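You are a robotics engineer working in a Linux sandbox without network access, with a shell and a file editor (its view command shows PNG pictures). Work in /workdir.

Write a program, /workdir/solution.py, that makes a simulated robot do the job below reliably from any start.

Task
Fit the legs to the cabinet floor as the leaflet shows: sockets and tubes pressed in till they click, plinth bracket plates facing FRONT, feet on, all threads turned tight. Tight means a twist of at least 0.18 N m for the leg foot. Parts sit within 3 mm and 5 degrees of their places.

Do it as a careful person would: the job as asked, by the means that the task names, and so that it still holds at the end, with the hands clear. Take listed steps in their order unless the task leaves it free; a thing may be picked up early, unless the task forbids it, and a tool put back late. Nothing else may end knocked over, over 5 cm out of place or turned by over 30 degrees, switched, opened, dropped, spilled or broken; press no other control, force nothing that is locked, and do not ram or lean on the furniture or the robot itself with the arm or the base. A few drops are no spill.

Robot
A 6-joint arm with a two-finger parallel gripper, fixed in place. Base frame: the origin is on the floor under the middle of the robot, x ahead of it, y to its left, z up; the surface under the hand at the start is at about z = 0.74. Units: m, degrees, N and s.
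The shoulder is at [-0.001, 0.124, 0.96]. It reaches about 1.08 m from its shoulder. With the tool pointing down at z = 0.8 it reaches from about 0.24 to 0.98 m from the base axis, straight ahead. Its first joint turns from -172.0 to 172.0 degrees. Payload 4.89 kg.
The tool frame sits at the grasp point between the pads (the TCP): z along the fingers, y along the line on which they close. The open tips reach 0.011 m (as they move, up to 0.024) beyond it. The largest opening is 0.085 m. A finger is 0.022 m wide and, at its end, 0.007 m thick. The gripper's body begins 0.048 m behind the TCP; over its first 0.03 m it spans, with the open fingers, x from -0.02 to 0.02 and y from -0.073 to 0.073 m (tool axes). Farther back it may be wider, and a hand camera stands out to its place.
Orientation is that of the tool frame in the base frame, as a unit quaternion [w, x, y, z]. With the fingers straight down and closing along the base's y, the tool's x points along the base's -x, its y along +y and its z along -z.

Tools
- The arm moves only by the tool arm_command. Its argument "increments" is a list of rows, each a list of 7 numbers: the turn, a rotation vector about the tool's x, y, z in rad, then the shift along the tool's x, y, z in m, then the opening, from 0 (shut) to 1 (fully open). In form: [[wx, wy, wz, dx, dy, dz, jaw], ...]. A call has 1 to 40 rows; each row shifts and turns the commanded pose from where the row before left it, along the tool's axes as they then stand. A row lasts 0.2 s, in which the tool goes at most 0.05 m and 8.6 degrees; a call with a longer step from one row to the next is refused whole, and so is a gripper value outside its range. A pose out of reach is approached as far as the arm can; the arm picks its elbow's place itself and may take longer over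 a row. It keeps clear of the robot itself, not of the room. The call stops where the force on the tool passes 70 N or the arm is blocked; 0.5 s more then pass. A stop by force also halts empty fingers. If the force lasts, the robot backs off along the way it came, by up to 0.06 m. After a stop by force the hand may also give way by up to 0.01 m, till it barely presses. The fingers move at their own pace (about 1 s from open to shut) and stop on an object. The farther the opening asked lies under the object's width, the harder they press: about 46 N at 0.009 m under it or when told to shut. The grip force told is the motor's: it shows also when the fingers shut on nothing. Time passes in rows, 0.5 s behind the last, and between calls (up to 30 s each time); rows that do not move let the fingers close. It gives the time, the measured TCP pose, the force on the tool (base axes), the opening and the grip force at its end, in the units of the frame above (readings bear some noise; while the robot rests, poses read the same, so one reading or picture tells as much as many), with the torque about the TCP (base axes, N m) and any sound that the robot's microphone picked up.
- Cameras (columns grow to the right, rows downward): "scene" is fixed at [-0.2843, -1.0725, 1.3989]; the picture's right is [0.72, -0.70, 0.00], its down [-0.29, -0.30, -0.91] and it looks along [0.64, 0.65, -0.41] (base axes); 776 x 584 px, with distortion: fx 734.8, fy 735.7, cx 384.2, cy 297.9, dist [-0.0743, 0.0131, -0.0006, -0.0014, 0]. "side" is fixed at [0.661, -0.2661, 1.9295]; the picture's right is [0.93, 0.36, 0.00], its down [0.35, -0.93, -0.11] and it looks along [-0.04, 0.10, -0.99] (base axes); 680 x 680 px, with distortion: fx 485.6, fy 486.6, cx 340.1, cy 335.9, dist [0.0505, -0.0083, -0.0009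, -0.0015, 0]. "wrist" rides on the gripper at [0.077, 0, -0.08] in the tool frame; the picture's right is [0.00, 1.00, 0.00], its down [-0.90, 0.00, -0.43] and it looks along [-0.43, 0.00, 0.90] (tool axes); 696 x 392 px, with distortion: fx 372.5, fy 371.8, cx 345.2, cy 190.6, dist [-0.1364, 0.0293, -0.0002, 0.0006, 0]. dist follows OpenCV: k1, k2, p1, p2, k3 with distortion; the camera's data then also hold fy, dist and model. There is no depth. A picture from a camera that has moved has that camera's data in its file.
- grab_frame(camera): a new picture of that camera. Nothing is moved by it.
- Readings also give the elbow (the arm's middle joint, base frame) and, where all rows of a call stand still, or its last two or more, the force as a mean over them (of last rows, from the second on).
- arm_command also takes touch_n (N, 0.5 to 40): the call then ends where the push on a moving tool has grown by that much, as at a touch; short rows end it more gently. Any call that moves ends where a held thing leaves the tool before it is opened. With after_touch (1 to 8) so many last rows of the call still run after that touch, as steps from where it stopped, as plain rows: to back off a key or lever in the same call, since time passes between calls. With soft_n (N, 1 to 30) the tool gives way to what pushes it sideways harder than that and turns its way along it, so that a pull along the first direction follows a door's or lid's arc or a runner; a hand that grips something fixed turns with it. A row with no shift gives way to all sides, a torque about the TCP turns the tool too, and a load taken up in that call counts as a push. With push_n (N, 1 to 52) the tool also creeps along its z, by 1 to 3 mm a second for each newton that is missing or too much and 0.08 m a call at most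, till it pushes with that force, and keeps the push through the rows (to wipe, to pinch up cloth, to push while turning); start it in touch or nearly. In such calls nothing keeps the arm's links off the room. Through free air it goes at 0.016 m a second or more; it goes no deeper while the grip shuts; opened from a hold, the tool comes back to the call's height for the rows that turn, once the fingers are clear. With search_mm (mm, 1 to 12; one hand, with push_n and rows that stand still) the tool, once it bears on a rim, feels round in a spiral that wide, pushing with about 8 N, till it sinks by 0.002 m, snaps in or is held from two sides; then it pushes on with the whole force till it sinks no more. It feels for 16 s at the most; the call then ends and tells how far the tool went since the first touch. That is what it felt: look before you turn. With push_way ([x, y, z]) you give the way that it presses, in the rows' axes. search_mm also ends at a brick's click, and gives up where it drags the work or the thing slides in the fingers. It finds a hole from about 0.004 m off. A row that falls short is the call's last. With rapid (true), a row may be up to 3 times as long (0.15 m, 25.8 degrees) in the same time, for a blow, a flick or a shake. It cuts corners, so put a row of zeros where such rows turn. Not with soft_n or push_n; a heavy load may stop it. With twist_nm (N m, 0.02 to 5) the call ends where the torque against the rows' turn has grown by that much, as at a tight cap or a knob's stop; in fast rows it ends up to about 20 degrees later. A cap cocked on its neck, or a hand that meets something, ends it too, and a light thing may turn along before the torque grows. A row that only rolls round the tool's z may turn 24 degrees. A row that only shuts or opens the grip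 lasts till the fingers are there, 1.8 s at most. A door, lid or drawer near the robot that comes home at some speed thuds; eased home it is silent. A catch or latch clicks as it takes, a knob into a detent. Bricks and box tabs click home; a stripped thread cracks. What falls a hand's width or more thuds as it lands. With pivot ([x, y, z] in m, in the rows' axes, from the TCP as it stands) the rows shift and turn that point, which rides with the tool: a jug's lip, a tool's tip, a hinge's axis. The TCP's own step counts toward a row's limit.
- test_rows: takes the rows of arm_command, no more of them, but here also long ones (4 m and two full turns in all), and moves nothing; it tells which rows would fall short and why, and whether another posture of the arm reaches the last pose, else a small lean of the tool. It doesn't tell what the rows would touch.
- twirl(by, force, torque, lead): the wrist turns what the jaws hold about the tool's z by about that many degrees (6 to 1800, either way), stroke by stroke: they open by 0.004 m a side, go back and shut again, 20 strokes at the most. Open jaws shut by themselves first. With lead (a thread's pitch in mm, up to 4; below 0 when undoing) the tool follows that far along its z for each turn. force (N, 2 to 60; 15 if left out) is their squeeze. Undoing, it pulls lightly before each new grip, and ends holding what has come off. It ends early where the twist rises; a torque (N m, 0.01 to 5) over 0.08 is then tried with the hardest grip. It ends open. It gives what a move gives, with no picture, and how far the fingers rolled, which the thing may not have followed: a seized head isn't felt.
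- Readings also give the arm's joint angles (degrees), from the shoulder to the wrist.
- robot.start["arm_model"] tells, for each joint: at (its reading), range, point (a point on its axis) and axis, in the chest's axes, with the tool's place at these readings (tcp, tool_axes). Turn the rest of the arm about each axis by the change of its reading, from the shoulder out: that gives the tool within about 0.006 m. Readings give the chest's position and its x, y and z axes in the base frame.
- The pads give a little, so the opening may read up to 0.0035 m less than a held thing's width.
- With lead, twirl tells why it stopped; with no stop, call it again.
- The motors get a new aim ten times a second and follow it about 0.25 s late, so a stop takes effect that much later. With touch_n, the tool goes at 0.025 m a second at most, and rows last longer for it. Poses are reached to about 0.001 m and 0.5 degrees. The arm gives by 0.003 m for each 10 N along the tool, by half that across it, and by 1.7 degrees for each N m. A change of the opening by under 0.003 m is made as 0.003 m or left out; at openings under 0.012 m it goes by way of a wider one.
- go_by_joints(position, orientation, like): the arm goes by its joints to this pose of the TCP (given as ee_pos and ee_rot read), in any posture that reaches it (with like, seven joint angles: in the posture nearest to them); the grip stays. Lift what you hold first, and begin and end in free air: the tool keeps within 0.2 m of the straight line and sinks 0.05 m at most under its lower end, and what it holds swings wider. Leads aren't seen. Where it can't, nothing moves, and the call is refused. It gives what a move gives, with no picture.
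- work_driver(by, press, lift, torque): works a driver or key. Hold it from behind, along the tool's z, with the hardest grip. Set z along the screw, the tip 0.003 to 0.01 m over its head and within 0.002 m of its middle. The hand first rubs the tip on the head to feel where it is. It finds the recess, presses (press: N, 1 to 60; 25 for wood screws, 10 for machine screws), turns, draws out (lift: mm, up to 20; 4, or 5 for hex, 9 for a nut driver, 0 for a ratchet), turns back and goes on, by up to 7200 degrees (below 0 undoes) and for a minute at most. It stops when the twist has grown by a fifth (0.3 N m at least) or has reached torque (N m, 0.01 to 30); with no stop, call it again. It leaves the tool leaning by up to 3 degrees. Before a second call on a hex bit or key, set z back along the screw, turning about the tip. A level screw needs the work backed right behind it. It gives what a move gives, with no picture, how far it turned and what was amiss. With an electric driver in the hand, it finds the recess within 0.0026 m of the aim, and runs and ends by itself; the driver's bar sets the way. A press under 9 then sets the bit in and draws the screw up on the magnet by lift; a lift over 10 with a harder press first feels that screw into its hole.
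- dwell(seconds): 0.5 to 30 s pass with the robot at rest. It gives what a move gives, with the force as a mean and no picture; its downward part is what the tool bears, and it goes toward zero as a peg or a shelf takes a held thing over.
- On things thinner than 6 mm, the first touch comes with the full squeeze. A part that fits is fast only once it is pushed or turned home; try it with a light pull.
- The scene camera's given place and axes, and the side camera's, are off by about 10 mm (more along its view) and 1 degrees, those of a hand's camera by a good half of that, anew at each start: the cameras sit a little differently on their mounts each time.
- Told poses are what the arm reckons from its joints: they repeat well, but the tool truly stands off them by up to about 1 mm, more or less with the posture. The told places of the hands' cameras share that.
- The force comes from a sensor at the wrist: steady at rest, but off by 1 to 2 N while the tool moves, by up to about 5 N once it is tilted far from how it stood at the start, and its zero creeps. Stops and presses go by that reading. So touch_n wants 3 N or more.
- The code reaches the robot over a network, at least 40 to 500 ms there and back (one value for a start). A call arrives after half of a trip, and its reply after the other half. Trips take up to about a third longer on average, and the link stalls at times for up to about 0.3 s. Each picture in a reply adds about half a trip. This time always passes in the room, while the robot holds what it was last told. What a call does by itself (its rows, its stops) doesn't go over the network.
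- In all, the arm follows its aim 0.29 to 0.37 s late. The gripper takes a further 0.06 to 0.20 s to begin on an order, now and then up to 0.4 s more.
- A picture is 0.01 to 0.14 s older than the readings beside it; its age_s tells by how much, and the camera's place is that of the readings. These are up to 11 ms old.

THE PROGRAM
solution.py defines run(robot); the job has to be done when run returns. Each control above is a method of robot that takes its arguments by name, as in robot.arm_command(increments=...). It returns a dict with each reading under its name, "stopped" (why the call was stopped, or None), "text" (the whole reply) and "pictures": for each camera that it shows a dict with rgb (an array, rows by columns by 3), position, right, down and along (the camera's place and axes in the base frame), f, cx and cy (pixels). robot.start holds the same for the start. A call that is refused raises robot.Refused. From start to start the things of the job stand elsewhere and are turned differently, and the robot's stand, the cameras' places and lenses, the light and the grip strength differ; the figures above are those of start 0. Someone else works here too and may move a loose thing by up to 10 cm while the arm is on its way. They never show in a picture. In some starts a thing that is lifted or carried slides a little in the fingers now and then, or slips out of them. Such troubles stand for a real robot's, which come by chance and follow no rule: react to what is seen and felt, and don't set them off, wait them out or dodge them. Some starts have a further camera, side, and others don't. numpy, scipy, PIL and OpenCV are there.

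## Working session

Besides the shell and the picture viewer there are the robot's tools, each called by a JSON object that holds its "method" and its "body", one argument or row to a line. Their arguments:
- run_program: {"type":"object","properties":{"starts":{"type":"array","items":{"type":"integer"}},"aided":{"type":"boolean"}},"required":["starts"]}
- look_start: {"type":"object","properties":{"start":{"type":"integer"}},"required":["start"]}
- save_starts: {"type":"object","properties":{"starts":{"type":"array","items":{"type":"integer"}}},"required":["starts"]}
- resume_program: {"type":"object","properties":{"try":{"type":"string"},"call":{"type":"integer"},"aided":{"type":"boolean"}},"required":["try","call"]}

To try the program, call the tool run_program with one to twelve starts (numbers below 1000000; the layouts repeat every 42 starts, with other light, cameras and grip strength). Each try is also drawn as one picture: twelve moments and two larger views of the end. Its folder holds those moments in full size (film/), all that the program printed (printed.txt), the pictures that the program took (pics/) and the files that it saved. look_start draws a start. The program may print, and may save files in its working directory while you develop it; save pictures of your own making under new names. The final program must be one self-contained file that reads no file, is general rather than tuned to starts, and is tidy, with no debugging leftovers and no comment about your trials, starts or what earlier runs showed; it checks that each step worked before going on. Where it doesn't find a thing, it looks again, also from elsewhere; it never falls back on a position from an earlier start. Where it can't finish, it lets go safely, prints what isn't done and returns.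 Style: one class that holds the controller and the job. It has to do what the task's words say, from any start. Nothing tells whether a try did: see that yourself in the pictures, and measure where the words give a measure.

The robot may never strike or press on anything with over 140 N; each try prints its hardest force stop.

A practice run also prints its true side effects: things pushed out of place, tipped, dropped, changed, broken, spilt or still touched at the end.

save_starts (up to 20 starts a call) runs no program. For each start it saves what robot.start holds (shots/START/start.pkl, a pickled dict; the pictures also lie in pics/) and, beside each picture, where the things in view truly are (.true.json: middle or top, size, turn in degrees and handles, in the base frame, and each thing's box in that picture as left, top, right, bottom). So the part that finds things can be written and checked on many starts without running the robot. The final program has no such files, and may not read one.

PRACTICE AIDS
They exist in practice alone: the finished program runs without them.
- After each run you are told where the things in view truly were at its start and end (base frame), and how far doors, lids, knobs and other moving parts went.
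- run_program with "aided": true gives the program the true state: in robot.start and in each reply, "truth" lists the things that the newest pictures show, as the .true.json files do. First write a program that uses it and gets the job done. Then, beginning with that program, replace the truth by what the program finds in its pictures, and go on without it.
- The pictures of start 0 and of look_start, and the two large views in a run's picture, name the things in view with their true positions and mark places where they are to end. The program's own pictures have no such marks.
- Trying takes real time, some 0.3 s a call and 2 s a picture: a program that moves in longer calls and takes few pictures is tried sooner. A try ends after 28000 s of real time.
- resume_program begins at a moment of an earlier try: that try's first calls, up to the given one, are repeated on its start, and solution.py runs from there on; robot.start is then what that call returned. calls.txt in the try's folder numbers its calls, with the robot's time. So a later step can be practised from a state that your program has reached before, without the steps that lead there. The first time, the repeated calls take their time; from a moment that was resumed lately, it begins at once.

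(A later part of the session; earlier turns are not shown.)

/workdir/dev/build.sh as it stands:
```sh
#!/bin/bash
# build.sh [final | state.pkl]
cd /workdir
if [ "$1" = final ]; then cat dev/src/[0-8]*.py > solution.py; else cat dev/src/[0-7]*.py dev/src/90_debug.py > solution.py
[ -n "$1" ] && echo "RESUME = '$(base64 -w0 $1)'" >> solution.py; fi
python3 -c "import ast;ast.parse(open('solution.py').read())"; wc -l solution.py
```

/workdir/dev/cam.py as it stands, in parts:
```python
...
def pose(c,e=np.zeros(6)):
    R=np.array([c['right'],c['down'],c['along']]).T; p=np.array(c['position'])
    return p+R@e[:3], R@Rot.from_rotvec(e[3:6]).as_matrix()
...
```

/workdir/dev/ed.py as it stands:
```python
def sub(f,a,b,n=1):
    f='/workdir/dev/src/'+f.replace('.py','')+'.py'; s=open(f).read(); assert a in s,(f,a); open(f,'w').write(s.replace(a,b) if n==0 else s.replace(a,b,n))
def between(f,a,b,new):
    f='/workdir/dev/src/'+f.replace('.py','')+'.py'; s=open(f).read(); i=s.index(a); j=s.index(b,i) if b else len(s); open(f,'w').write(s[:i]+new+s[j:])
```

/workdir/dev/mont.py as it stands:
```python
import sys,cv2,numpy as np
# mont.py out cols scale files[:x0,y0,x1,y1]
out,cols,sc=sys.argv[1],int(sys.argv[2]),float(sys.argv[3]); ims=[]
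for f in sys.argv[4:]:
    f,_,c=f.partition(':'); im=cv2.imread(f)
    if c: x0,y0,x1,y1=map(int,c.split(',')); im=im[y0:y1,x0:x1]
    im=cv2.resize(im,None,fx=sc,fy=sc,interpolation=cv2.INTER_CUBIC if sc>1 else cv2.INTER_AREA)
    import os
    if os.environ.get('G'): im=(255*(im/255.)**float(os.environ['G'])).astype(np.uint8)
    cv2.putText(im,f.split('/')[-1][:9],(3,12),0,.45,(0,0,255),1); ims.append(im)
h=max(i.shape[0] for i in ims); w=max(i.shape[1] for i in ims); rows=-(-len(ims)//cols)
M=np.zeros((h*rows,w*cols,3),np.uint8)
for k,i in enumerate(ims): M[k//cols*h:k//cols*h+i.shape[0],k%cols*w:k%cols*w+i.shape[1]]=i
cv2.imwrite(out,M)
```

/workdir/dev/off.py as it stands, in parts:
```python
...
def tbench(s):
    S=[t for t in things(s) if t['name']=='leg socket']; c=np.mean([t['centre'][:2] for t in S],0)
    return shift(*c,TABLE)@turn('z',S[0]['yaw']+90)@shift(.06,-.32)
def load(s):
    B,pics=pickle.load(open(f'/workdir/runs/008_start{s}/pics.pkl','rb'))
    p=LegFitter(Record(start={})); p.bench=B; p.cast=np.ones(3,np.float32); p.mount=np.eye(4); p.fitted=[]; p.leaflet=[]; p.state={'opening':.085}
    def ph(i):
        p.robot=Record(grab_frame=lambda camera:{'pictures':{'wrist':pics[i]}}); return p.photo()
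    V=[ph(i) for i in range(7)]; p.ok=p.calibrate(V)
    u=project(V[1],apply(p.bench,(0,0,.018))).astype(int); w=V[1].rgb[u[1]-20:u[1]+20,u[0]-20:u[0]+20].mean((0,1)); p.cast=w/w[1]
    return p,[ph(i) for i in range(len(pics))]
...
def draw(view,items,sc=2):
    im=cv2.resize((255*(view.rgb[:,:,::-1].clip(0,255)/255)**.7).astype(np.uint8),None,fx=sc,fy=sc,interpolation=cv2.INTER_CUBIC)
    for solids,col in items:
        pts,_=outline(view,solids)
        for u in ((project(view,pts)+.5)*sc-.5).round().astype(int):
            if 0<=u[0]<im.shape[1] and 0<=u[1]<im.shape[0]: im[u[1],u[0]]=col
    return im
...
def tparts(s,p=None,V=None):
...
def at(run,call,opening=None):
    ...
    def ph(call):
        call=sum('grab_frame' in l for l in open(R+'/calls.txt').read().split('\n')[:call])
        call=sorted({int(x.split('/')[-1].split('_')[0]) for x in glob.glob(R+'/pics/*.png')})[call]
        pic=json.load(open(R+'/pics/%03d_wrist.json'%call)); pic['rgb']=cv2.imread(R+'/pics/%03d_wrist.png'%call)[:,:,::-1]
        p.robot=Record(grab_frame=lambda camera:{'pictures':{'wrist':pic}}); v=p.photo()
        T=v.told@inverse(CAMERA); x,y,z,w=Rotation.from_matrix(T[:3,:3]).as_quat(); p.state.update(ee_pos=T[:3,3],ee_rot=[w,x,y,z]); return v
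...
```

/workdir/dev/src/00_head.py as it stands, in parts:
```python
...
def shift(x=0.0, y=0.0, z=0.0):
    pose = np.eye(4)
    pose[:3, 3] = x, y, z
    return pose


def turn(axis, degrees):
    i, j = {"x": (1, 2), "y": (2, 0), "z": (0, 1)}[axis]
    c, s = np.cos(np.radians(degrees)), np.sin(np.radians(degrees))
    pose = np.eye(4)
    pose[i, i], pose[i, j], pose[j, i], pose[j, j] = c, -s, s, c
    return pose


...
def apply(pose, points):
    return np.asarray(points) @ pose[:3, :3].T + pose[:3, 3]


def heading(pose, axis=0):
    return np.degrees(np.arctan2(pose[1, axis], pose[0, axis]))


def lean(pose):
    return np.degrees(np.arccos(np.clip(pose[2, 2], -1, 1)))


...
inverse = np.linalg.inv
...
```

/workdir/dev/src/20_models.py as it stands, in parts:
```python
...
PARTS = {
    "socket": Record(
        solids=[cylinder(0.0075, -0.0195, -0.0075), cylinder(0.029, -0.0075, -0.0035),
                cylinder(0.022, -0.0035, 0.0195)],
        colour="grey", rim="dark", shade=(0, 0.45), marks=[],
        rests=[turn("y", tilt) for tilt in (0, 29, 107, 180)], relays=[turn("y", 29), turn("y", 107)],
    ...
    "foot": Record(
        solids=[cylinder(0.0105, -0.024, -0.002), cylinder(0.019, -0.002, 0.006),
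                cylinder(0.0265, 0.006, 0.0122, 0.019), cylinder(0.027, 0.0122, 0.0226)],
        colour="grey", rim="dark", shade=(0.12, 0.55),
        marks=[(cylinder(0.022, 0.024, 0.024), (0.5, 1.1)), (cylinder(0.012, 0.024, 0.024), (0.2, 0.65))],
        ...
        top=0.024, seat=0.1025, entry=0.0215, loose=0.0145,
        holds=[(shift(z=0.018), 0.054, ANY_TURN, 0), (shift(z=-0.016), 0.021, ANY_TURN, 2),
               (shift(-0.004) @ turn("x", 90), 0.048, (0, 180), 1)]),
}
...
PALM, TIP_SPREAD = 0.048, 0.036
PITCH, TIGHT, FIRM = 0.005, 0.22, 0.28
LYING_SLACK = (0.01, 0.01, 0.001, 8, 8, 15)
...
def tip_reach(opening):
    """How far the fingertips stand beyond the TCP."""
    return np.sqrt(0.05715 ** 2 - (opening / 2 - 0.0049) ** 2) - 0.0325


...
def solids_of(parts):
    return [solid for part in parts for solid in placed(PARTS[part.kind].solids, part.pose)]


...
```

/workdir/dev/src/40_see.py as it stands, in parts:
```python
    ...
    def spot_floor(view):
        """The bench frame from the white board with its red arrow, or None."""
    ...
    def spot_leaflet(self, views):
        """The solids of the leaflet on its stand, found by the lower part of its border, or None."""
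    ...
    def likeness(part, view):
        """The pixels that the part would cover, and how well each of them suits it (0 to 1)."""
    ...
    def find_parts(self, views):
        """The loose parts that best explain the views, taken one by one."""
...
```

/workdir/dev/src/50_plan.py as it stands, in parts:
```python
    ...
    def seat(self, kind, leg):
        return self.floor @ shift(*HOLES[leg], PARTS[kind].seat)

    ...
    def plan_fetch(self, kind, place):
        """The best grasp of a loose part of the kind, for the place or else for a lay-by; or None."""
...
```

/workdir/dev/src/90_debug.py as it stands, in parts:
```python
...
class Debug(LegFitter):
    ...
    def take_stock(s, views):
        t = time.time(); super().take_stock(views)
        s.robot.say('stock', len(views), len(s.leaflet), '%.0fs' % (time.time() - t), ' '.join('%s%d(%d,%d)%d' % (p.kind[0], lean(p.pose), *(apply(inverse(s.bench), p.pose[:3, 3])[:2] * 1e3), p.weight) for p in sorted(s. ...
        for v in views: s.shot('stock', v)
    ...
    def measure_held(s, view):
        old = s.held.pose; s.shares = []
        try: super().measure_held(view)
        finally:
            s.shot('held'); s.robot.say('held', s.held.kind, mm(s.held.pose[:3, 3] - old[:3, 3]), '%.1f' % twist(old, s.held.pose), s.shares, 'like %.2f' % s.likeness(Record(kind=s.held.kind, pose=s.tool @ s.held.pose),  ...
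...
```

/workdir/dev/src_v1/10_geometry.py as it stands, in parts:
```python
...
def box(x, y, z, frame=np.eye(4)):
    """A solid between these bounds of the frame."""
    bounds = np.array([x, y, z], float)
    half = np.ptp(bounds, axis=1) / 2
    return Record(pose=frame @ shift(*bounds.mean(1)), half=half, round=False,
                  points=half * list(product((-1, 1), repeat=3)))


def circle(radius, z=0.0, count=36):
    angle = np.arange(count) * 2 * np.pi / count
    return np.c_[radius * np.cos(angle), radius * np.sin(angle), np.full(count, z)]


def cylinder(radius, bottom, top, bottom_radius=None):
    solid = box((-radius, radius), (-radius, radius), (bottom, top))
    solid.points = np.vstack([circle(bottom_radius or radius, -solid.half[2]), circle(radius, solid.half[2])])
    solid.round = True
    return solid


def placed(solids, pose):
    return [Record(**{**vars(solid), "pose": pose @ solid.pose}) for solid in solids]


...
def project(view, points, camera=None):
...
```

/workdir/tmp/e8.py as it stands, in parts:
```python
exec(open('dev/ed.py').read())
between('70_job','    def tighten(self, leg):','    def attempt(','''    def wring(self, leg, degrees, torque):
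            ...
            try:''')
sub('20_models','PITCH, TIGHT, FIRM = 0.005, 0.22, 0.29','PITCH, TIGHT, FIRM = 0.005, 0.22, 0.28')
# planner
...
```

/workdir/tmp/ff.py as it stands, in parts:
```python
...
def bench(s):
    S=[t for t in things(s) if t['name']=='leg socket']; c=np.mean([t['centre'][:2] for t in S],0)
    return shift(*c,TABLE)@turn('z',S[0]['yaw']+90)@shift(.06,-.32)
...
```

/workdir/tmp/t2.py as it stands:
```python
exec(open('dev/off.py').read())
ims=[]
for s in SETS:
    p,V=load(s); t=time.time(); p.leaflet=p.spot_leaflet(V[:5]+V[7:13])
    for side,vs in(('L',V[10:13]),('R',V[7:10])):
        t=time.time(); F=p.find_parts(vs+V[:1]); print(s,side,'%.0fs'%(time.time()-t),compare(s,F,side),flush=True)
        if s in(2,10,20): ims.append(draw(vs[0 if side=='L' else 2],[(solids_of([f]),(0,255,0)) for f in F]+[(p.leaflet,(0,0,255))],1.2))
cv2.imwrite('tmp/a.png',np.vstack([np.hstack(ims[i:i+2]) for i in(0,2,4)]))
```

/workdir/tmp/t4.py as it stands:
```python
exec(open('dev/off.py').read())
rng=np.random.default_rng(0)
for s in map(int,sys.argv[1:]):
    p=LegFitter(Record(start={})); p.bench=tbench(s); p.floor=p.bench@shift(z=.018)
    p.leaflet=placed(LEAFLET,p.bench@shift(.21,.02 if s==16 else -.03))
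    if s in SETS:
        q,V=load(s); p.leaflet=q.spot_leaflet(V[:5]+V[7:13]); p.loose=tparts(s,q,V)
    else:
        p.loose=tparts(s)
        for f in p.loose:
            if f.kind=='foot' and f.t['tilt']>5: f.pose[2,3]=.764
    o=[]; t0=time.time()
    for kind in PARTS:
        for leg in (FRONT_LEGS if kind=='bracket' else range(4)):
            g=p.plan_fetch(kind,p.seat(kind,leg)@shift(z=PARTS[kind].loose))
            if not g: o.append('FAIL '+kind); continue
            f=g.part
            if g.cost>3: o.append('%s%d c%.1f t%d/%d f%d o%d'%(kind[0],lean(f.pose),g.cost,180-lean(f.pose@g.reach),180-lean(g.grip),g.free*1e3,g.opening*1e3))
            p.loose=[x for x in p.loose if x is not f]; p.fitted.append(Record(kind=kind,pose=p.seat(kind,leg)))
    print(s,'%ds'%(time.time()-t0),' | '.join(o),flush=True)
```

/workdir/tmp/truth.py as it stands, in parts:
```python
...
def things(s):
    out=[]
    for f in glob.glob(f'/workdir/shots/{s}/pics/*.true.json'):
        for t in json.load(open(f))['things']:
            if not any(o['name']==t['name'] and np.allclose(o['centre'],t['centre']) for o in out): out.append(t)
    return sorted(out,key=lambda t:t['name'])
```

```bash
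cd /workdir && cat > tmp/e9.py <<'E'
exec(open('dev/ed.py').read())
between('10_geometry','def cylinder(','def placed(','''def lathed(*profile):
    """A convex solid round the z axis through these (radius, z), from the bottom up."""
    radius = max(profile)[0]
    solid = box((-radius, radius), (-radius, radius), (profile[0][1], profile[-1][1]))
    solid.points = np.vstack([circle(r, z - solid.pose[2, 3]) for r, z in profile])
    solid.round = True
    return solid


def cylinder(radius, bottom, top):
    return lathed((radius, bottom), (radius, top))


''') if 'def cylinder(' in open('dev/src/10_geometry.py').read() else print('?')
between('20_models','        solids=[cylinder(0.0105','        colour="grey", rim="dark", shade=(0.12','''        solids=[lathed((0.009, -0.024), (0.0114, -0.0203), (0.0114, -0.0014)), cylinder(0.02, -0.0014, 0.006),
                lathed((0.02, 0.006), (0.027, 0.0118), (0.027, 0.0228), (0.0257, 0.024))],
''')
sub('20_models','(shift(z=-0.016), 0.021,','(shift(z=-0.016), 0.022,')
E
python3 tmp/e9.py; cat > tmp/hq.py <<'E'
exec(open('dev/off.py').read())
D=pickle.load(open('tmp/hs.pkl','rb')); o=[]
for r,c,v,T,est,true,tl in D:
    p=at(r,c); p.ph(c); P=shift(*apply(T,(0,0,tip_reach(.054)-.012)))@shift(z=-.018)
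    p.held=Record(kind='foot',pose=inverse(T)@P,width=.054); p.measure_held(v); e=T@p.held.pose
    o.append([*((e[:3,3]-true)@T[:3,:3]*1e3),np.hypot(*(e[:2,3]-true[:2]))*1e3,lean(e)-tl])
print(np.mean(o,0).round(1),np.std(o,0).round(1),np.abs(o).max(0).round(1))
E
python3 tmp/hq.py; python3 tmp/t2.py > tmp/t2.out 2>&1; grep -E 'BAD|MISS' tmp/t2.out; grep ' R ' tmp/t2.out | grep -o 'f[0-9]*' | tr '\n' ' '
```

```text
[-0.1 -0.1 -0.6  0.8 -0.1] [0.5 0.7 0.3 0.5 0.5] [1.  2.  1.8 2.1 2.5]
8 R 9s b1607/0.0 f1441/0.0 f1714/0.0 b1419/0.0 s1170/0.0 f1394/0.0 s1149/0.0 s1143/0.0 s1130/0.0 MISS leg foot0
22 R 6s b1862/0.0 f1577/0.0 f1567/0.0 f1492/0.0 s1121/0.0 s1110/0.0 s1074/0.0 s1074/0.0 f1083/0.0 MISS plinth bracket0
29 R 8s b1467/0.0 b1453/0.0 s1159/0.0 BAD[-3. -0.  0.]0 s1168/0.0 s1146/0.0 f1106/0.0 s1105/0.0 BAD[-4. -0.  0.]0 f1052/0.0 f1004/0.0 f1113/0.0
f1846 f1556 f1473 f1274 f1973 f1570 f1493 f1301 f1441 f1714 f1394 f f1845 f1521 f1378 f1727 f1836 f1081 f896 f630 f1497 f1223 f1338 f1095 f1351 f1319 f1418 f1349 f1474 f1385 f1419 f1068 f1577 f1567 f1492 f1083 f1683 f735 f1048 f376 f1370 f1182 f944 f849 f1106 f1052 f1004 f1113 
```

```bash
cd /workdir && timeout 570 python3 tmp/t4.py 20 14 18 23 26 29 2>&1 | tail -8; grep -n twist_nm runs/015_start21/log.txt | tail -10 | cut -c1-200 | sed -E 's/\[0\.[0-9]+, 0\.[0-9]+, (0\.[0-9]+)\]/\1/'
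```

```text
Traceback (most recent call last):
  File "/workdir/tmp/t4.py", line 15, in <module>
    g=p.plan_fetch(kind,p.seat(kind,leg)@shift(z=PARTS[kind].loose))
  File "<string>", line 1074, in plan_fetch
  File "<string>", line 1055, in plan_move
  File "<string>", line 1018, in best_grasp
  File "<string>", line 527, in route
KeyError: 'opening'
280:   . 451 t1903 40 {'twist_nm': 0.08, 'push_n': 10} 0.8894 F [0.4, -0.9, 1.6] M [0.15, 0.08, -0.09] o 0.0524 41.0  stopped in row 14: the torque grew by the amount asked; the comm
294:   . 474 t1938 40 {'twist_nm': 0.22} 0.9071 F [-0.3, -2.5, 4.8] M [0.16, 0.08, -0.02] o 0.0332 0.7  stopped in row 3: the torque grew by the amount asked; the commanded p 
303:   . 492 t1964 16 {'twist_nm': 0.28} 0.9072 F [-0.2, -2.6, 4.6] M [0.11, -0.02, 0.04] o 0.0332 0.1  stopped in row 3: the torque grew by the amount asked; the commanded p 
314:   . 510 t1998 40 {'twist_nm': 0.22} 0.907 F [-2.9, -4.2, 40.7] M [-0.13, 0.36, 0.09] o 0.0352 10.1   
324:   . 530 t2032 40 {'twist_nm': 0.22} 0.9072 F [-0.6, -2.0, 5.6] M [0.16, 0.1, -0.05] o 0.0337 0.3  stopped in row 16: the torque grew by the amount asked; the commanded  
333:   . 548 t2058 16 {'twist_nm': 0.28} 0.9074 F [-0.4, -1.7, 3.8] M [0.09, 0.0, 0.04] o 0.0328 0.1  stopped in row 5: the torque grew by the amount asked; the commanded p 
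344:   . 566 t2085 40 {'twist_nm': 0.22} 0.9071 F [-0.3, -1.5, 4.9] M [0.14, 0.0, 0.03] o 0.0332 0.3  stopped in row 4: the torque grew by the amount asked; the commanded p 
353:   . 584 t2112 16 {'twist_nm': 0.28} 0.9071 F [0.3, -2.8, 6.4] M [0.21, 0.1, 0.04] o 0.0332 0.2  stopped in row 4: the torque grew by the amount asked; the commanded p 
364:   . 602 t2138 40 {'twist_nm': 0.22} 0.9072 F [0.6, -2.2, 5.1] M [0.23, 0.08, 0.04] o 0.0332 0.5  stopped in row 5: the torque grew by the amount asked; the commanded p 
374:   . 620 t2163 16 {'twist_nm': 0.28} 0.9072 F [0.2, -1.8, 5.4] M [0.17, 0.01, 0.03] o 0.0332 0.4  stopped in row 7: the torque grew by the amount asked; the commanded p 
```

```bash
cd /workdir; sed -i 's/0.005, 0.22, 0.28/0.005, 0.22, 0.30/' dev/src/20_models.py; sed -i "s/p=LegFitter(Record(start={})); p.bench=tbench(s); p.floor/p=LegFitter(Record(start={'opening':.085,'ee_pos':[.3276,.2818,1.0259],'ee_rot':[0,0,1,0]})); p.bench=tbench(s); p.floor/" tmp/t4.py; (timeout 560 python3 tmp/t4.py 20 14 18 > tmp/a.out 2>&1 &  timeout 560 python3 tmp/t4.py 23 26 29 13 > tmp/b.out 2>&1; wait); cat tmp/a.out tmp/b.out
```

```text
20 27s t90 c3.3 t40/50 f5 o45 | FAIL foot
14 11s 
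18 14s t90 c4.2 t40/50 f3 o40 | t90 c5.0 t30/59 f19 o84
23 21s 
26 17s t90 c5.6 t0/89 f9 o52
29 17s t90 c4.8 t30/59 f18 o84
13 9s t90 c5.6 t0/89 f9 o52 | t90 c5.5 t0/89 f9 o52
```

```bash
cd /workdir && cat > tmp/f20.py <<'E'
exec(open('dev/off.py').read())
q,V=load(20); B=tbench(20)
P=tparts(20,q,V)
for f in P:
    if f.kind in('foot','bracket'): print(f.kind,(apply(inverse(B),f.pose[:3,3])*1e3).round(),f.t['tilt'],round(heading(inverse(B)@f.pose,2)))
f=[f for f in P if f.kind=='foot' and f.t['tilt']>5]
ims=[]
for v in V:
    u=project(v,f[0].pose[:3,3]).astype(int)
    if 70<u[0]<626 and 60<u[1]<332: ims.append(cv2.resize(draw(v,[(solids_of(f),(0,255,0))],1)[u[1]-60:u[1]+60,u[0]-70:u[0]+70],None,fx=2.8,fy=2.8,interpolation=cv2.INTER_CUBIC))
cv2.imwrite('tmp/m.png',np.hstack(ims[-3:]))
for s in range(30):
    print(s,[(t['name'][4:8],t['tilt'],*(apply(inverse(tbench(s)),t['centre'])[:2]*1e3).round().astype(int).tolist()) for t in things(s) if t.get('tilt',0)>5 and 'foot' in t['name']],end=' ')
E
python3 tmp/f20.py | sed "s/'foot', //g; s/[0-9]* \[\] //g"
```

```text
foot [-138. -441.   18.] 66 -100
foot [ -40. -433.   24.] 0 0
foot [-172. -249.   24.] 0 0
foot [-103. -216.   19.] 64 150
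bracket [  67. -269.    9.] 0 0
bracket [ 135. -416.    9.] 0 0
1 [(66, -187, -241)] 7 [(66, -178, -242)] 8 [(36, -111, -209)] 9 [(36, -127, -209)] 13 [(66, -177, -356)] 14 [(36, -80, -210), (66, -115, -445)] 18 [(66, -177, -277), (66, -180, -356)] 20 [(66, -138, -441), (64, -103, -216)] 21 [(66, 60, -230), (66, -160, -443)] 23 [(66, -43, -448)] 26 [(66, -174, -308)] 
```

View /workdir/tmp/m.png

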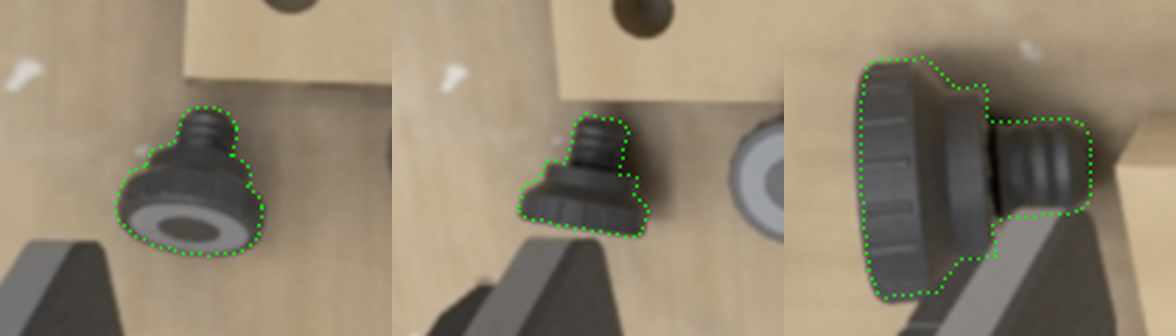

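```bash
cd /workdir && cat > tmp/f20.py <<'E'
exec(open('dev/off.py').read())
p,V=load(20); p.floor=p.bench@shift(z=.018); p.leaflet=p.spot_leaflet(V[:5]+V[7:13]); p.state.update({'ee_pos':[.3276,.2818,1.0259],'ee_rot':[0,0,1,0]})
print(open('tmp/t2.py').read()) if 0 else 0
p.loose=p.find_parts(V[7:10])
f=min(p.loose,key=lambda f:np.linalg.norm(apply(inverse(p.bench),f.pose[:3,3])-[-.103,-.216,.02]))
print(f.kind,(apply(inverse(p.bench),f.pose[:3,3])*1e3).round(1),lean(f.pose),heading(inverse(p.bench)@f.pose,2),f.weight)
ims=[]
for v in V:
    u=project(v,f.pose[:3,3]).astype(int)
    if 70<u[0]<626 and 60<u[1]<332: ims.append(cv2.resize(draw(v,[(solids_of([f]),(0,255,0))],1)[u[1]-60:u[1]+60,u[0]-70:u[0]+70],None,fx=2.2,fy=2.2,interpolation=cv2.INTER_CUBIC))
cv2.imwrite('tmp/m.png',np.hstack(ims[-4:]))
p.loose=[f]
for n in (0,3):
  p.fitted=[Record(kind=k,pose=p.seat(k,l),leg=l) for k in PARTS for l in range(4) if (k!='bracket' or l>1) and (k!='foot' or l<n)]
  t=time.time(); g=p.plan_fetch('foot',p.seat('foot',n)@shift(z=.0145))
  print(n,time.time()-t,g and (g.cost,180-lean(f.pose@g.reach),180-lean(g.grip),g.free,g.opening))
p.fitted=[]; g=p.plan_fetch('foot',p.seat('foot',n)@shift(z=.0145))
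print(g and (g.cost,180-lean(f.pose@g.reach),180-lean(g.grip),g.free,g.opening))
E
python3 tmp/f20.py
```

```text
foot [-103.2 -216.9   19.8] 65.99613009077487 151.97281135407346 1229.4792411822682
0 3.03420090675354 None
3 2.924774408340454 None
None
```

View /workdir/tmp/m.png

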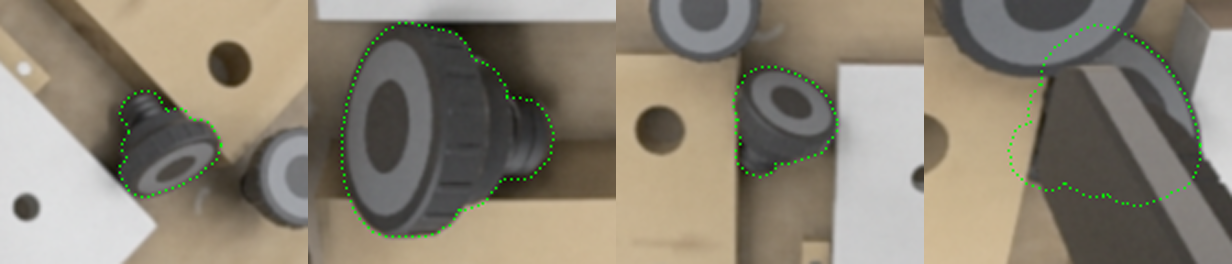

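```bash
cd /workdir && python3 - <<'E'
exec(open('dev/ed.py').read())
sub('20_models','''(shift(-0.004) @ turn("x", 90), 0.048, (0, 180), 1)]),''','''(shift(-0.004) @ turn("x", 90), 0.048, (0, 180), 1),
               (shift(-0.025, 0, 0.0113) @ turn("x", 90), 0.0254, (0, 180), 1.5)]),''')
E
python3 tmp/f20.py; (timeout 500 python3 tmp/t4.py 1 3 4 6 7 8 9 12 15 > tmp/a.out 2>&1 &  timeout 500 python3 tmp/t4.py 16 17 19 21 22 24 25 27 28 > tmp/b.out 2>&1; wait); cat tmp/a.out tmp/b.out; dev/build.sh
```

```text
foot [-103.2 -216.9   19.8] 65.99613009077487 151.97281135407346 1229.4792411822682
0 2.8648765087127686 (np.float64(9.286940942606602), np.float64(25.889266335178746), np.float64(90.0), 0.0055, np.float64(0.0364))
3 2.810565233230591 (np.float64(9.286940942606602), np.float64(25.889266335178746), np.float64(90.0), 0.0055, np.float64(0.0364))
(np.float64(9.286940942606602), np.float64(25.889266335178746), np.float64(90.0), 0.0055, np.float64(0.0364))
1 11s t90 c3.5 t30/59 f7 o52
3 14s 
4 15s 
6 19s 
7 17s 
8 12s 
9 16s 
12 16s 
15 12s 
16 20s 
17 19s t90 c5.6 t0/89 f9 o52 | t90 c11.1 t33/59 f18 o84
19 17s 
21 13s t90 c6.3 t10/99 f9 o52
22 13s 
24 15s t90 c5.7 t0/89 f9 o52
25 20s t90 c5.6 t0/89 f9 o52 | t90 c20.8 t17/99 f8 o84
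27 13s t90 c7.1 t30/120 f9 o52
28 24s t90 c4.5 t30/59 f3 o45 | t90 c5.9 t10/99 f9 o52
1463 solution.py
```

{"method": "run_program", "body": {
  "starts": [13,14,17,18,20,23,25,26,27,28,29,9],
  "aided": true
}}

```text
start 13: the program ran to its end; ended at 2247 s after 805 calls; force stops 0; side effects: none; picture: runs/016_start13/film.png
truly, at the start (base frame, m): plinth bracket middle [0.778, -0.247, 0.749], turned 2.0 degrees; plinth bracket middle [0.728, -0.37, 0.749], turned -113.0 degrees; leg socket middle [0.56, 0.365, 0.773], turned -90.0 degrees; leg tube middle [0.73, 0.221, 0.787], turned -93.0 degrees; leg foot middle [0.787, -0.472, 0.764], turned 24.0 degrees; leg socket middle [0.65, 0.365, 0.773], turned -90.0 degrees; leg tube middle [0.757, 0.346, 0.757], turned 11.0 degrees; leg foot middle [0.43, -0.107, 0.764], turned 143.0 degrees; leg socket middle [0.56, 0.275, 0.773], turned -90.0 degrees; leg tube middle [0.821, 0.238, 0.787], turned -82.0 degrees; leg foot middle [0.862, -0.3, 0.764], turned -18.0 degrees; leg socket middle [0.65, 0.275, 0.773], turned -90.0 degrees; leg tube middle [0.825, 0.401, 0.757], turned 9.0 degrees; leg foot middle [0.488, -0.356, 0.759], turned -77.0 degrees
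truly, at the end (base frame, m): plinth bracket middle [0.778, -0.247, 0.749], turned 2.0 degrees; plinth bracket middle [0.728, -0.37, 0.749], turned -113.0 degrees; leg socket middle [0.585, -0.133, 0.766], turned -96.0 degrees; leg tube middle [0.345, -0.5, 0.787], turned 178.0 degrees; leg foot middle [0.787, -0.472, 0.764], turned 24.0 degrees; leg socket middle [0.755, 0.137, 0.765], turned -88.0 degrees; leg tube middle [0.757, 0.346, 0.757], turned 11.0 degrees; leg foot middle [0.43, -0.107, 0.764], turned 143.0 degrees; leg socket middle [0.755, -0.133, 0.766], turned -93.0 degrees; leg tube middle [0.755, 0.137, 0.811], turned -87.0 degrees; leg foot middle [0.862, -0.3, 0.764], turned -18.0 degrees; leg socket middle [0.585, 0.137, 0.765], turned -94.0 degrees; leg tube middle [0.825, 0.401, 0.757], turned 9.0 degrees; leg foot middle [0.488, -0.356, 0.759], turned -77.0 degrees; cabinet floor middle [0.665, 0.002, 0.749], turned -90.0 degrees
rear left tube: the tube does not sit in the fingers as it was taken
rear right tube: the tube is never where it was seen
rear right tube: the tube is never where it was seen
rear right tube: the tube is never where it was seen
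rear right tube: the tube is never where it was seen
rear right tube: the tube is never where it was seen
rear right tube: the tube is never where it was seen
rear right tube: the tube is never where it was seen
rear right tube: the tube is never where it was seen
Not done: rear right tube, front left tube, front right tube, front left bracket, front right bracket, rear left foot, rear right foot, front left foot, front right foot, tightening the rear left foot, tightening the rear right foot, tightening the front left foot, tightening the front right foot, checking the front left bracket, checking the front right bracket
real 2380 s, clock 2247, calls 805

start 14: the simulator could not run this start; take another

start 17: the simulator could not run this start; take another

start 18: the simulator could not run this start; take another

start 20: the program did not end by itself; ended at 83 s after 31 calls; force stops 0; side effects: none; picture: runs/016_start20/film.png
truly, at the start (base frame, m): plinth bracket middle [0.745, 0.357, 0.749], turned 17.0 degrees; plinth bracket middle [0.892, 0.302, 0.749], turned -37.0 degrees; leg socket middle [0.173, 0.689, 0.773], turned -45.0 degrees; leg tube middle [0.347, 0.761, 0.757], turned 171.0 degrees; leg foot middle [0.72, 0.096, 0.758], turned 89.0 degrees; leg socket middle [0.237, 0.753, 0.773], turned -45.0 degrees; leg tube middle [0.258, 0.837, 0.787], turned -28.0 degrees; leg foot middle [0.784, 0.171, 0.764], turned -52.0 degrees; leg socket middle [0.237, 0.626, 0.773], turned -45.0 degrees; leg tube middle [0.461, 0.797, 0.787], turned -18.0 degrees; leg foot middle [0.56, 0.208, 0.764], turned 139.0 degrees; leg socket middle [0.301, 0.689, 0.773], turned -45.0 degrees; leg tube middle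 [0.398, 0.94, 0.757], turned -138.0 degrees; leg foot middle [0.586, 0.28, 0.759], turned -79.0 degrees; cabinet floor middle [0.506, 0.506, 0.749], turned -45.0 degrees
truly, at the end (base frame, m): plinth bracket middle [0.745, 0.357, 0.749], turned 17.0 degrees; plinth bracket middle [0.892, 0.302, 0.749], turned -37.0 degrees; leg socket middle [0.173, 0.689, 0.773], turned -45.0 degrees; leg tube middle [0.347, 0.761, 0.757], turned 171.0 degrees; leg foot middle [0.72, 0.096, 0.758], turned 89.0 degrees; leg socket middle [0.237, 0.753, 0.773], turned -45.0 degrees; leg tube middle [0.258, 0.837, 0.787], turned -28.0 degrees; leg foot middle [0.784, 0.171, 0.764], turned -52.0 degrees; leg socket middle [0.237, 0.626, 0.773], turned -45.0 degrees; leg tube middle [0.461, 0.797, 0.787], turned -18.0 degrees; leg foot middle [0.56, 0.208, 0.764], turned 139.0 degrees; leg socket middle [0.301, 0.689, 0.773], turned -45.0 degrees; leg tube middle [0.398, 0.94, 0.757], turned -138.0 degrees; leg foot middle [0.586, 0.28, 0.759], turned -79.0 degrees

start 23: the program ran to its end; ended at 2204 s after 767 calls; force stops 1, the hardest at 70 N; side effects: none; picture: runs/016_start23/film.png
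truly, at the start (base frame, m): plinth bracket middle [0.89, 0.142, 0.749], turned -58.0 degrees; plinth bracket middle [0.997, 0.194, 0.749], turned -83.0 degrees; leg socket middle [0.279, 0.513, 0.773], turned -45.0 degrees; leg tube middle [0.465, 0.586, 0.757], turned -122.0 degrees; leg foot middle [0.923, 0.298, 0.764], turned 142.0 degrees; leg socket middle [0.343, 0.576, 0.773], turned -45.0 degrees; leg tube middle [0.396, 0.654, 0.757], turned -43.0 degrees; leg foot middle [0.558, 0.097, 0.764], turned 145.0 degrees; leg socket middle [0.343, 0.449, 0.773], turned -45.0 degrees; leg tube middle [0.523, 0.643, 0.757], turned -33.0 degrees; leg foot middle [0.763, -0.059, 0.764], turned 151.0 degrees; leg socket middle [0.407, 0.513, 0.773], turned -45.0 degrees; leg tube middle [0.588, 0.75, 0.757], turned -177.0 degrees; leg foot middle [0.898, -0.018, 0.759], turned -163.0 degrees
truly, at the end (base frame, m): plinth bracket middle [0.454, 0.365, 0.794], turned -51.0 degrees; plinth bracket middle [0.644, 0.172, 0.794], turned -46.0 degrees; leg socket middle [0.458, 0.368, 0.765], turned -49.0 degrees; leg tube middle [0.458, 0.368, 0.811], turned -158.0 degrees; leg foot middle [0.769, 0.296, 0.86], turned 147.0 degrees; leg socket middle [0.579, 0.488, 0.765], turned -40.0 degrees; leg tube middle [0.769, 0.296, 0.811], turned -172.0 degrees; leg foot middle [0.579, 0.488, 0.86], turned 158.0 degrees; leg socket middle [0.769, 0.296, 0.765], turned -51.0 degrees; leg tube middle [0.648, 0.177, 0.811], turned -176.0 degrees; leg foot middle [0.648, 0.177, 0.86], turned 163.0 degrees; leg socket middle [0.648, 0.177, 0.765], turned -46.0 degrees; leg tube middle [0.579, 0.488, 0.811], turned -141.0 degrees; leg foot middle [0.458, 0.368, 0.86], turned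 -109.0 degrees; cabinet floor middle [0.61, 0.329, 0.749], turned -45.0 degrees
front left socket: the hand ran into something
All four legs are fitted.
real 3040 s, clock 2204, calls 767

start 25: the simulator could not run this start; take another

start 26: the program ran to its end; ended at 1641 s after 643 calls; force stops 1, the hardest at 71 N; side effects: none; picture: runs/016_start26/film.png
truly, at the start (base frame, m): plinth bracket middle [0.82, 0.43, 0.749], turned 20.0 degrees; plinth bracket middle [0.791, 0.27, 0.749], turned -104.0 degrees; leg socket middle [0.173, 0.619, 0.773], turned -45.0 degrees; leg tube middle [0.441, 0.676, 0.787], turned -43.0 degrees; leg foot middle [0.6, 0.094, 0.759], turned 176.0 degrees; leg socket middle [0.237, 0.682, 0.773], turned -45.0 degrees; leg tube middle [0.304, 0.762, 0.757], turned 102.0 degrees; leg foot middle [0.689, 0.23, 0.768], turned -45.0 degrees; leg socket middle [0.237, 0.555, 0.773], turned -45.0 degrees; leg tube middle [0.358, 0.675, 0.787], turned -45.0 degrees; leg foot middle [0.689, 0.103, 0.768], turned -45.0 degrees; leg socket middle [0.301, 0.619, 0.773], turned -45.0 degrees; leg tube middle [0.363, 0.867, 0.757], turned -112.0 degrees; leg foot middle [0.794, 0.097, 0.764], turned -91.0 degrees
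truly, at the end (base frame, m): plinth bracket middle [0.54, 0.279, 0.794], turned -45.0 degrees; plinth bracket middle [0.35, 0.47, 0.794], turned -46.0 degrees; leg socket middle [0.354, 0.474, 0.765], turned -41.0 degrees; leg tube middle [0.665, 0.403, 0.811], turned -44.0 degrees; leg foot middle [0.544, 0.283, 0.86], turned -113.0 degrees; leg socket middle [0.665, 0.403, 0.766], turned -51.0 degrees; leg tube middle [0.544, 0.283, 0.811], turned -153.0 degrees; leg foot middle [0.474, 0.594, 0.86], turned -38.0 degrees; leg socket middle [0.474, 0.594, 0.765], turned -48.0 degrees; leg tube middle [0.474, 0.594, 0.811], turned -45.0 degrees; leg foot middle [0.665, 0.403, 0.86], turned -41.0 degrees; leg socket middle [0.544, 0.283, 0.765], turned -51.0 degrees; leg tube middle [0.354, 0.474, 0.811], turned 26.0 degrees; leg foot middle [0.354, 0.474, 0.86], turned -80.0 degrees; cabinet floor middle [0.506, 0.435, 0.749], turned -45.0 degrees
front right socket: the hand ran into something
All four legs are fitted.
real 2432 s, clock 1641, calls 643

start 27: the simulator could not run this start; take another

start 28: the simulator could not run this start; take another

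start 29: the simulator could not run this start; take another

start 9: the simulator could not run this start; take another
```

```bash
cd /workdir; free -m; cat /sys/fs/cgroup/memory.max /sys/fs/cgroup/memory.events 2>/dev/null; df -h /workdir | tail -1; ls runs | grep 016; ls runs/016_start20; cat runs/016_start20/printed.txt; tail -3 runs/016_start20/log.txt | cut -c1-200; grep -v '^   \.' runs/016_start13/log.txt | sed -n '34,62p' | cut -c1-250
```

```text
               total        used        free      shared  buff/cache   available
Mem:            3984         298        3750          13         120        3686
Swap:              0           0           0
/dev/vda        252G  4.0G   78G   5% /
016_start13
016_start14
016_start17
016_start18
016_start20
016_start23
016_start25
016_start26
016_start27
016_start28
016_start29
016_start9
calls.txt
film
film.png
log.txt
pics
printed.txt
s0000_step.pkl
solution.py
   . 26 t71 11  [0.3441, 0.6728, 1.0865] F [-0.2, 0.1, 0.7] M [0.02, -0.02, 0.0] o 0.0851 0.1   
   . 28 t75 15  [0.2516, 0.7659, 1.088] F [-0.6, 1.1, 1.0] M [-0.12, -0.07, -0.04] o 0.0851 0.1   
   . 30 t83 30  [0.208, 0.8101, 1.0822] F [1.2, -1.8, 0.7] M [0.16, 0.14, -0.05] o 0.0851 0.1   
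confirm True [0.2, -0.2, 0.0] 4 shows 0.86 ERR [0.3, -1.5, 0.6] tilt 0/0
held tube [0.0, 0.0, 0.0] 0.0 [0.56, 0.65, 0.57, 0.56, 0.55, 0.62, 0.49, 0.52, 0.68, 0.55, 0.15, 0.23, 0.56, 0.61] like 0.51 ERR [-0.2, -0.2, 26.8] tilt 0/0
TROUBLE the tube does not sit in the fingers as it was taken ['press_in', 'bring', 'insert', 'hover', 'measure_held', 'measure_held']
stock 8 3 24s b0(113,-241)1719 b0(69,-373)1514 f0(121,-472)1729 f0(197,-300)1626 f0(-235,-107)1148 f65(-176,-355)983 t90(160,401)2925 t89(92,346)2679 t0(157,238)1172 t0(-320,-500)896
plan tube 1s lean 0 cost 0.0 tilt 0/0 free 9.0 w34 o52
confirm True [0.0, -0.1, -0.0] 2 shows 0.88 ERR [1.0, -0.7, 0.5] tilt 0/0
held tube [0.4, -0.7, -0.7] 0.6 [0.88] like 0.94 ERR [0.5, -0.4, 0.9] tilt 1/0
floor [0.4, 1.5] 0.07 1.0 ERR [0.1, -1.2, -0.0] tilt 0/0 yaw 0.1
floor [0.2, 1.3] 0.08 1.0 ERR [-0.0, -1.4, -0.0] tilt 0/0 yaw 0.1
inspect tube 0 0.94 [0.2, 0.3, 1.2] lean 0.8 yaw -2.0 shows 0.88 ERR [-0.1, -0.9, -0.3] tilt 1/0 
===== rear right tube call 204
plan tube 1s lean 0 cost 0.0 tilt 0/0 free 9.0 w34 o52
confirm False [0.4, 0.2, 0.0] 1 shows 0.72 ERR [-0.2, -1.3, 0.5] tilt 0/0
stock 3 3 2s b0(113,-241)1719 b0(69,-373)1514 f65(-178,-355)1944 f0(121,-472)1729 f0(197,-300)1626 f0(-235,-107)1148 t0(-319,-500)594 t90(160,401)2925 t89(92,346)2679
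plan tube 1s lean 0 cost 0.0 tilt 0/0 free 9.0 w34 o52
confirm False [-0.2, -0.1, -0.0] 1 shows 0.73 ERR [-0.1, -1.4, 0.6] tilt 0/0
stock 3 3 2s b0(113,-241)1719 b0(69,-373)1514 f65(-178,-355)1932 f0(121,-472)1729 f0(197,-300)1626 f0(-235,-107)1148 t0(-320,-500)588 t90(160,401)2925 t89(92,346)2679
plan tube 0s lean 0 cost 0.0 tilt 0/0 free 9.0 w34 o52
confirm False [-0.1, -0.0, -0.0] 1 shows 0.74 ERR [-0.2, -1.3, 0.6] tilt 0/0
stock 3 3 2s b0(113,-241)1719 f65(-178,-355)1968 f0(121,-472)1729 f0(197,-300)1626 f0(-235,-107)1148 t0(-320,-500)571 t90(160,401)2925 t89(92,346)2679
plan tube 0s lean 0 cost 0.0 tilt 0/0 free 9.0 w34 o52
confirm False [-0.1, -0.1, 0.0] 3 shows 0.73 ERR [-0.1, -1.3, 0.6] tilt 0/0
stock 3 3 2s b0(113,-241)1719 f65(-178,-355)1919 f0(121,-472)1729 f0(197,-300)1626 f0(-235,-107)1148 t0(-320,-500)561 t90(160,401)2925 t89(92,346)2679
plan tube 0s lean 0 cost 0.0 tilt 0/0 free 9.0 w34 o52
confirm False [-0.2, -0.0, -0.0] 2 shows 0.73 ERR [-0.2, -1.3, 0.6] tilt 0/0
stock 3 3 2s b0(113,-241)1719 f65(-178,-356)1936 f0(121,-472)1729 f0(197,-300)1626 f0(-235,-107)1148 t0(-320,-500)566 t90(160,401)2925 t89(92,346)2679
plan tube 1s lean 0 cost 0.0 tilt 0/0 free 9.0 w34 o52
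confirm False [-0.2, -0.1, 0.0] 2 shows 0.73 ERR [-0.1, -1.3, 0.6] tilt 0/0
stock 3 3 2s b0(113,-241)1719 f65(-177,-355)1948 f0(121,-472)1729 f0(197,-300)1626 f0(-235,-107)1148 t0(-320,-500)599 t90(160,401)2925 t89(92,346)2679
```

```bash
cd /workdir && dmesg 2>/dev/null | grep -i -E 'oom|killed' | tail -5 | cut -c1-220; for s in 14 17 18 25 27 28 29 9; do echo $s $(ls runs/016_start$s | wc -l) $(tail -1 runs/016_start$s/log.txt 2>/dev/null| cut -c1-40); done; cat > tmp/mem.py <<'E'
import resource
R=lambda t:print(t,resource.getrusage(0).ru_maxrss//1024,'MB')
exec(open('dev/off.py').read()); R('import')
p=at('016_start13',31); 
calls=[i+1 for i,l in enumerate(open('runs/016_start13/calls.txt')) if 'grab' in l and i<32]
V=[p.ph(c) for c in calls[1:]]; R('views %d'%len(V))
print({k:(v.dtype,v.nbytes>>10) for k,v in {**vars(V[0]),**V[0].colours}.items() if hasattr(v,'nbytes') and v.nbytes>9999})
p.spot_floor(V[0]); R('floor'); p.spot_leaflet(V[1:5]); R('leaf'); p.loose=[]; p.take_stock(V[-8:]); R('stock')
g=p.plan_fetch('tube',p.seat('tube',0)); R('plan')
E
python3 tmp/mem.py; grep -n 'held tube' runs/016_start13/log.txt | head -1; ls runs/016_start13/d0[12]*{held,confirm}* | sed -n '5,14p'
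```

```text
14 5 . 30 t88 11 [0.6685, 0.2967, 1.0889]
17 5 . 30 t86 34 [0.2444, 0.8475, 1.0819]
18 5 . 30 t78 10 [0.6578, 0.4933, 1.0887]
25 5 . 30 t90 11 [0.1849, 0.8136, 1.0888]
27 5 . 30 t85 33 [0.1029, 0.8454, 1.0816]
28 5 . 30 t83 32 [0.1727, 0.8463, 1.0821]
29 5 . 30 t77 10 [0.3319, 0.6119, 1.09] F
9 5 . 30 t76 13 [0.194, 0.7547, 1.09] F
import 96 MB
views 15 312 MB
{'rgb': (dtype('float32'), 3197), 'shade': (dtype('float32'), 1065), 'tint': (dtype('float32'), 1065), 'hidden': (dtype('float32'), 1065), 'neutral': (dtype('float32'), 1065), 'grey': (dtype('float32'), 1065), 'mid': (dtype('float32'), 1065), 'dark': (dtype('float32'), 1065), 'white': (dtype('float32'), 1065), 'orange': (dtype('float32'), 1065), 'red': (dtype('float32'), 1065)}
floor 332 MB
leaf 332 MB
stock 398 MB
plan 403 MB
161:held tube [0.0, 0.0, 0.0] 0.0 [0.56, 0.65, 0.57, 0.56, 0.55, 0.62, 0.49, 0.52, 0.68, 0.55, 0.15, 0.23, 0.56, 0.61] like 0.51 ERR [-0.2, -0.2, 26.8] tilt 0/0
runs/016_start13/d0180_confirm.jpg
runs/016_start13/d0185_held.jpg
runs/016_start13/d0207_confirm.jpg
runs/016_start13/d0217_confirm.jpg
runs/016_start13/d0227_confirm.jpg
runs/016_start13/d0237_confirm.jpg
runs/016_start13/d0247_confirm.jpg
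runs/016_start13/d0257_confirm.jpg
runs/016_start13/d0284_confirm.jpg
runs/016_start13/d0294_confirm.jpg
```

```bash
cd /workdir; python3 dev/mont.py tmp/m.png 2 0.9 runs/016_start13/d0185_held.jpg runs/016_start13/d0207_confirm.jpg runs/016_start13/d0180_confirm.jpg $(ls runs/016_start13/d021*stock.jpg | head -1); cat > tmp/sh.py <<'E'
exec(open('dev/off.py').read())
for c,xy in ((207,(-.32,-.5)),(180,(.065,.221))):
    p=at('016_start13',c); v=p.ph(c)
    part=min(p.loose,key=lambda q:np.linalg.norm(apply(inverse(p.bench),q.pose[:3,3])[:2]-xy))
    w,s=p.likeness(part,v); print(np.percentile(v.shade.flat[w],[5,20,35,50,65,80,95]).round(2),s.mean(),v.colours['neutral'].flat[w].mean(),v.colours['grey'].flat[w].mean(),np.median(v.rgb[...,1]/(v.shade+1e-6)))
E
python3 tmp/sh.py; grep -h '^confirm' runs/01[3-6]*/log.txt | grep True | grep -o 'shows [0-9.-]*' | sort | uniq -c | awk '{printf "%s:%s ",$3,$1}'
```

```text
[0.03 0.13 0.4  0.47 0.56 0.74 0.86] 0.7219890341360424 0.730879 0.73087496 107.86065
[1.06 1.11 1.13 1.14 1.15 1.16 1.18] 0.0 0.0 0.0 83.44683
0.82:2 0.83:3 0.84:5 0.85:3 0.86:3 0.87:4 0.88:8 0.89:5 0.90:2 0.91:6 0.92:9 0.93:16 0.94:24 0.95:35 0.96:65 0.97:19 0.98:14 0.99:6 
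```

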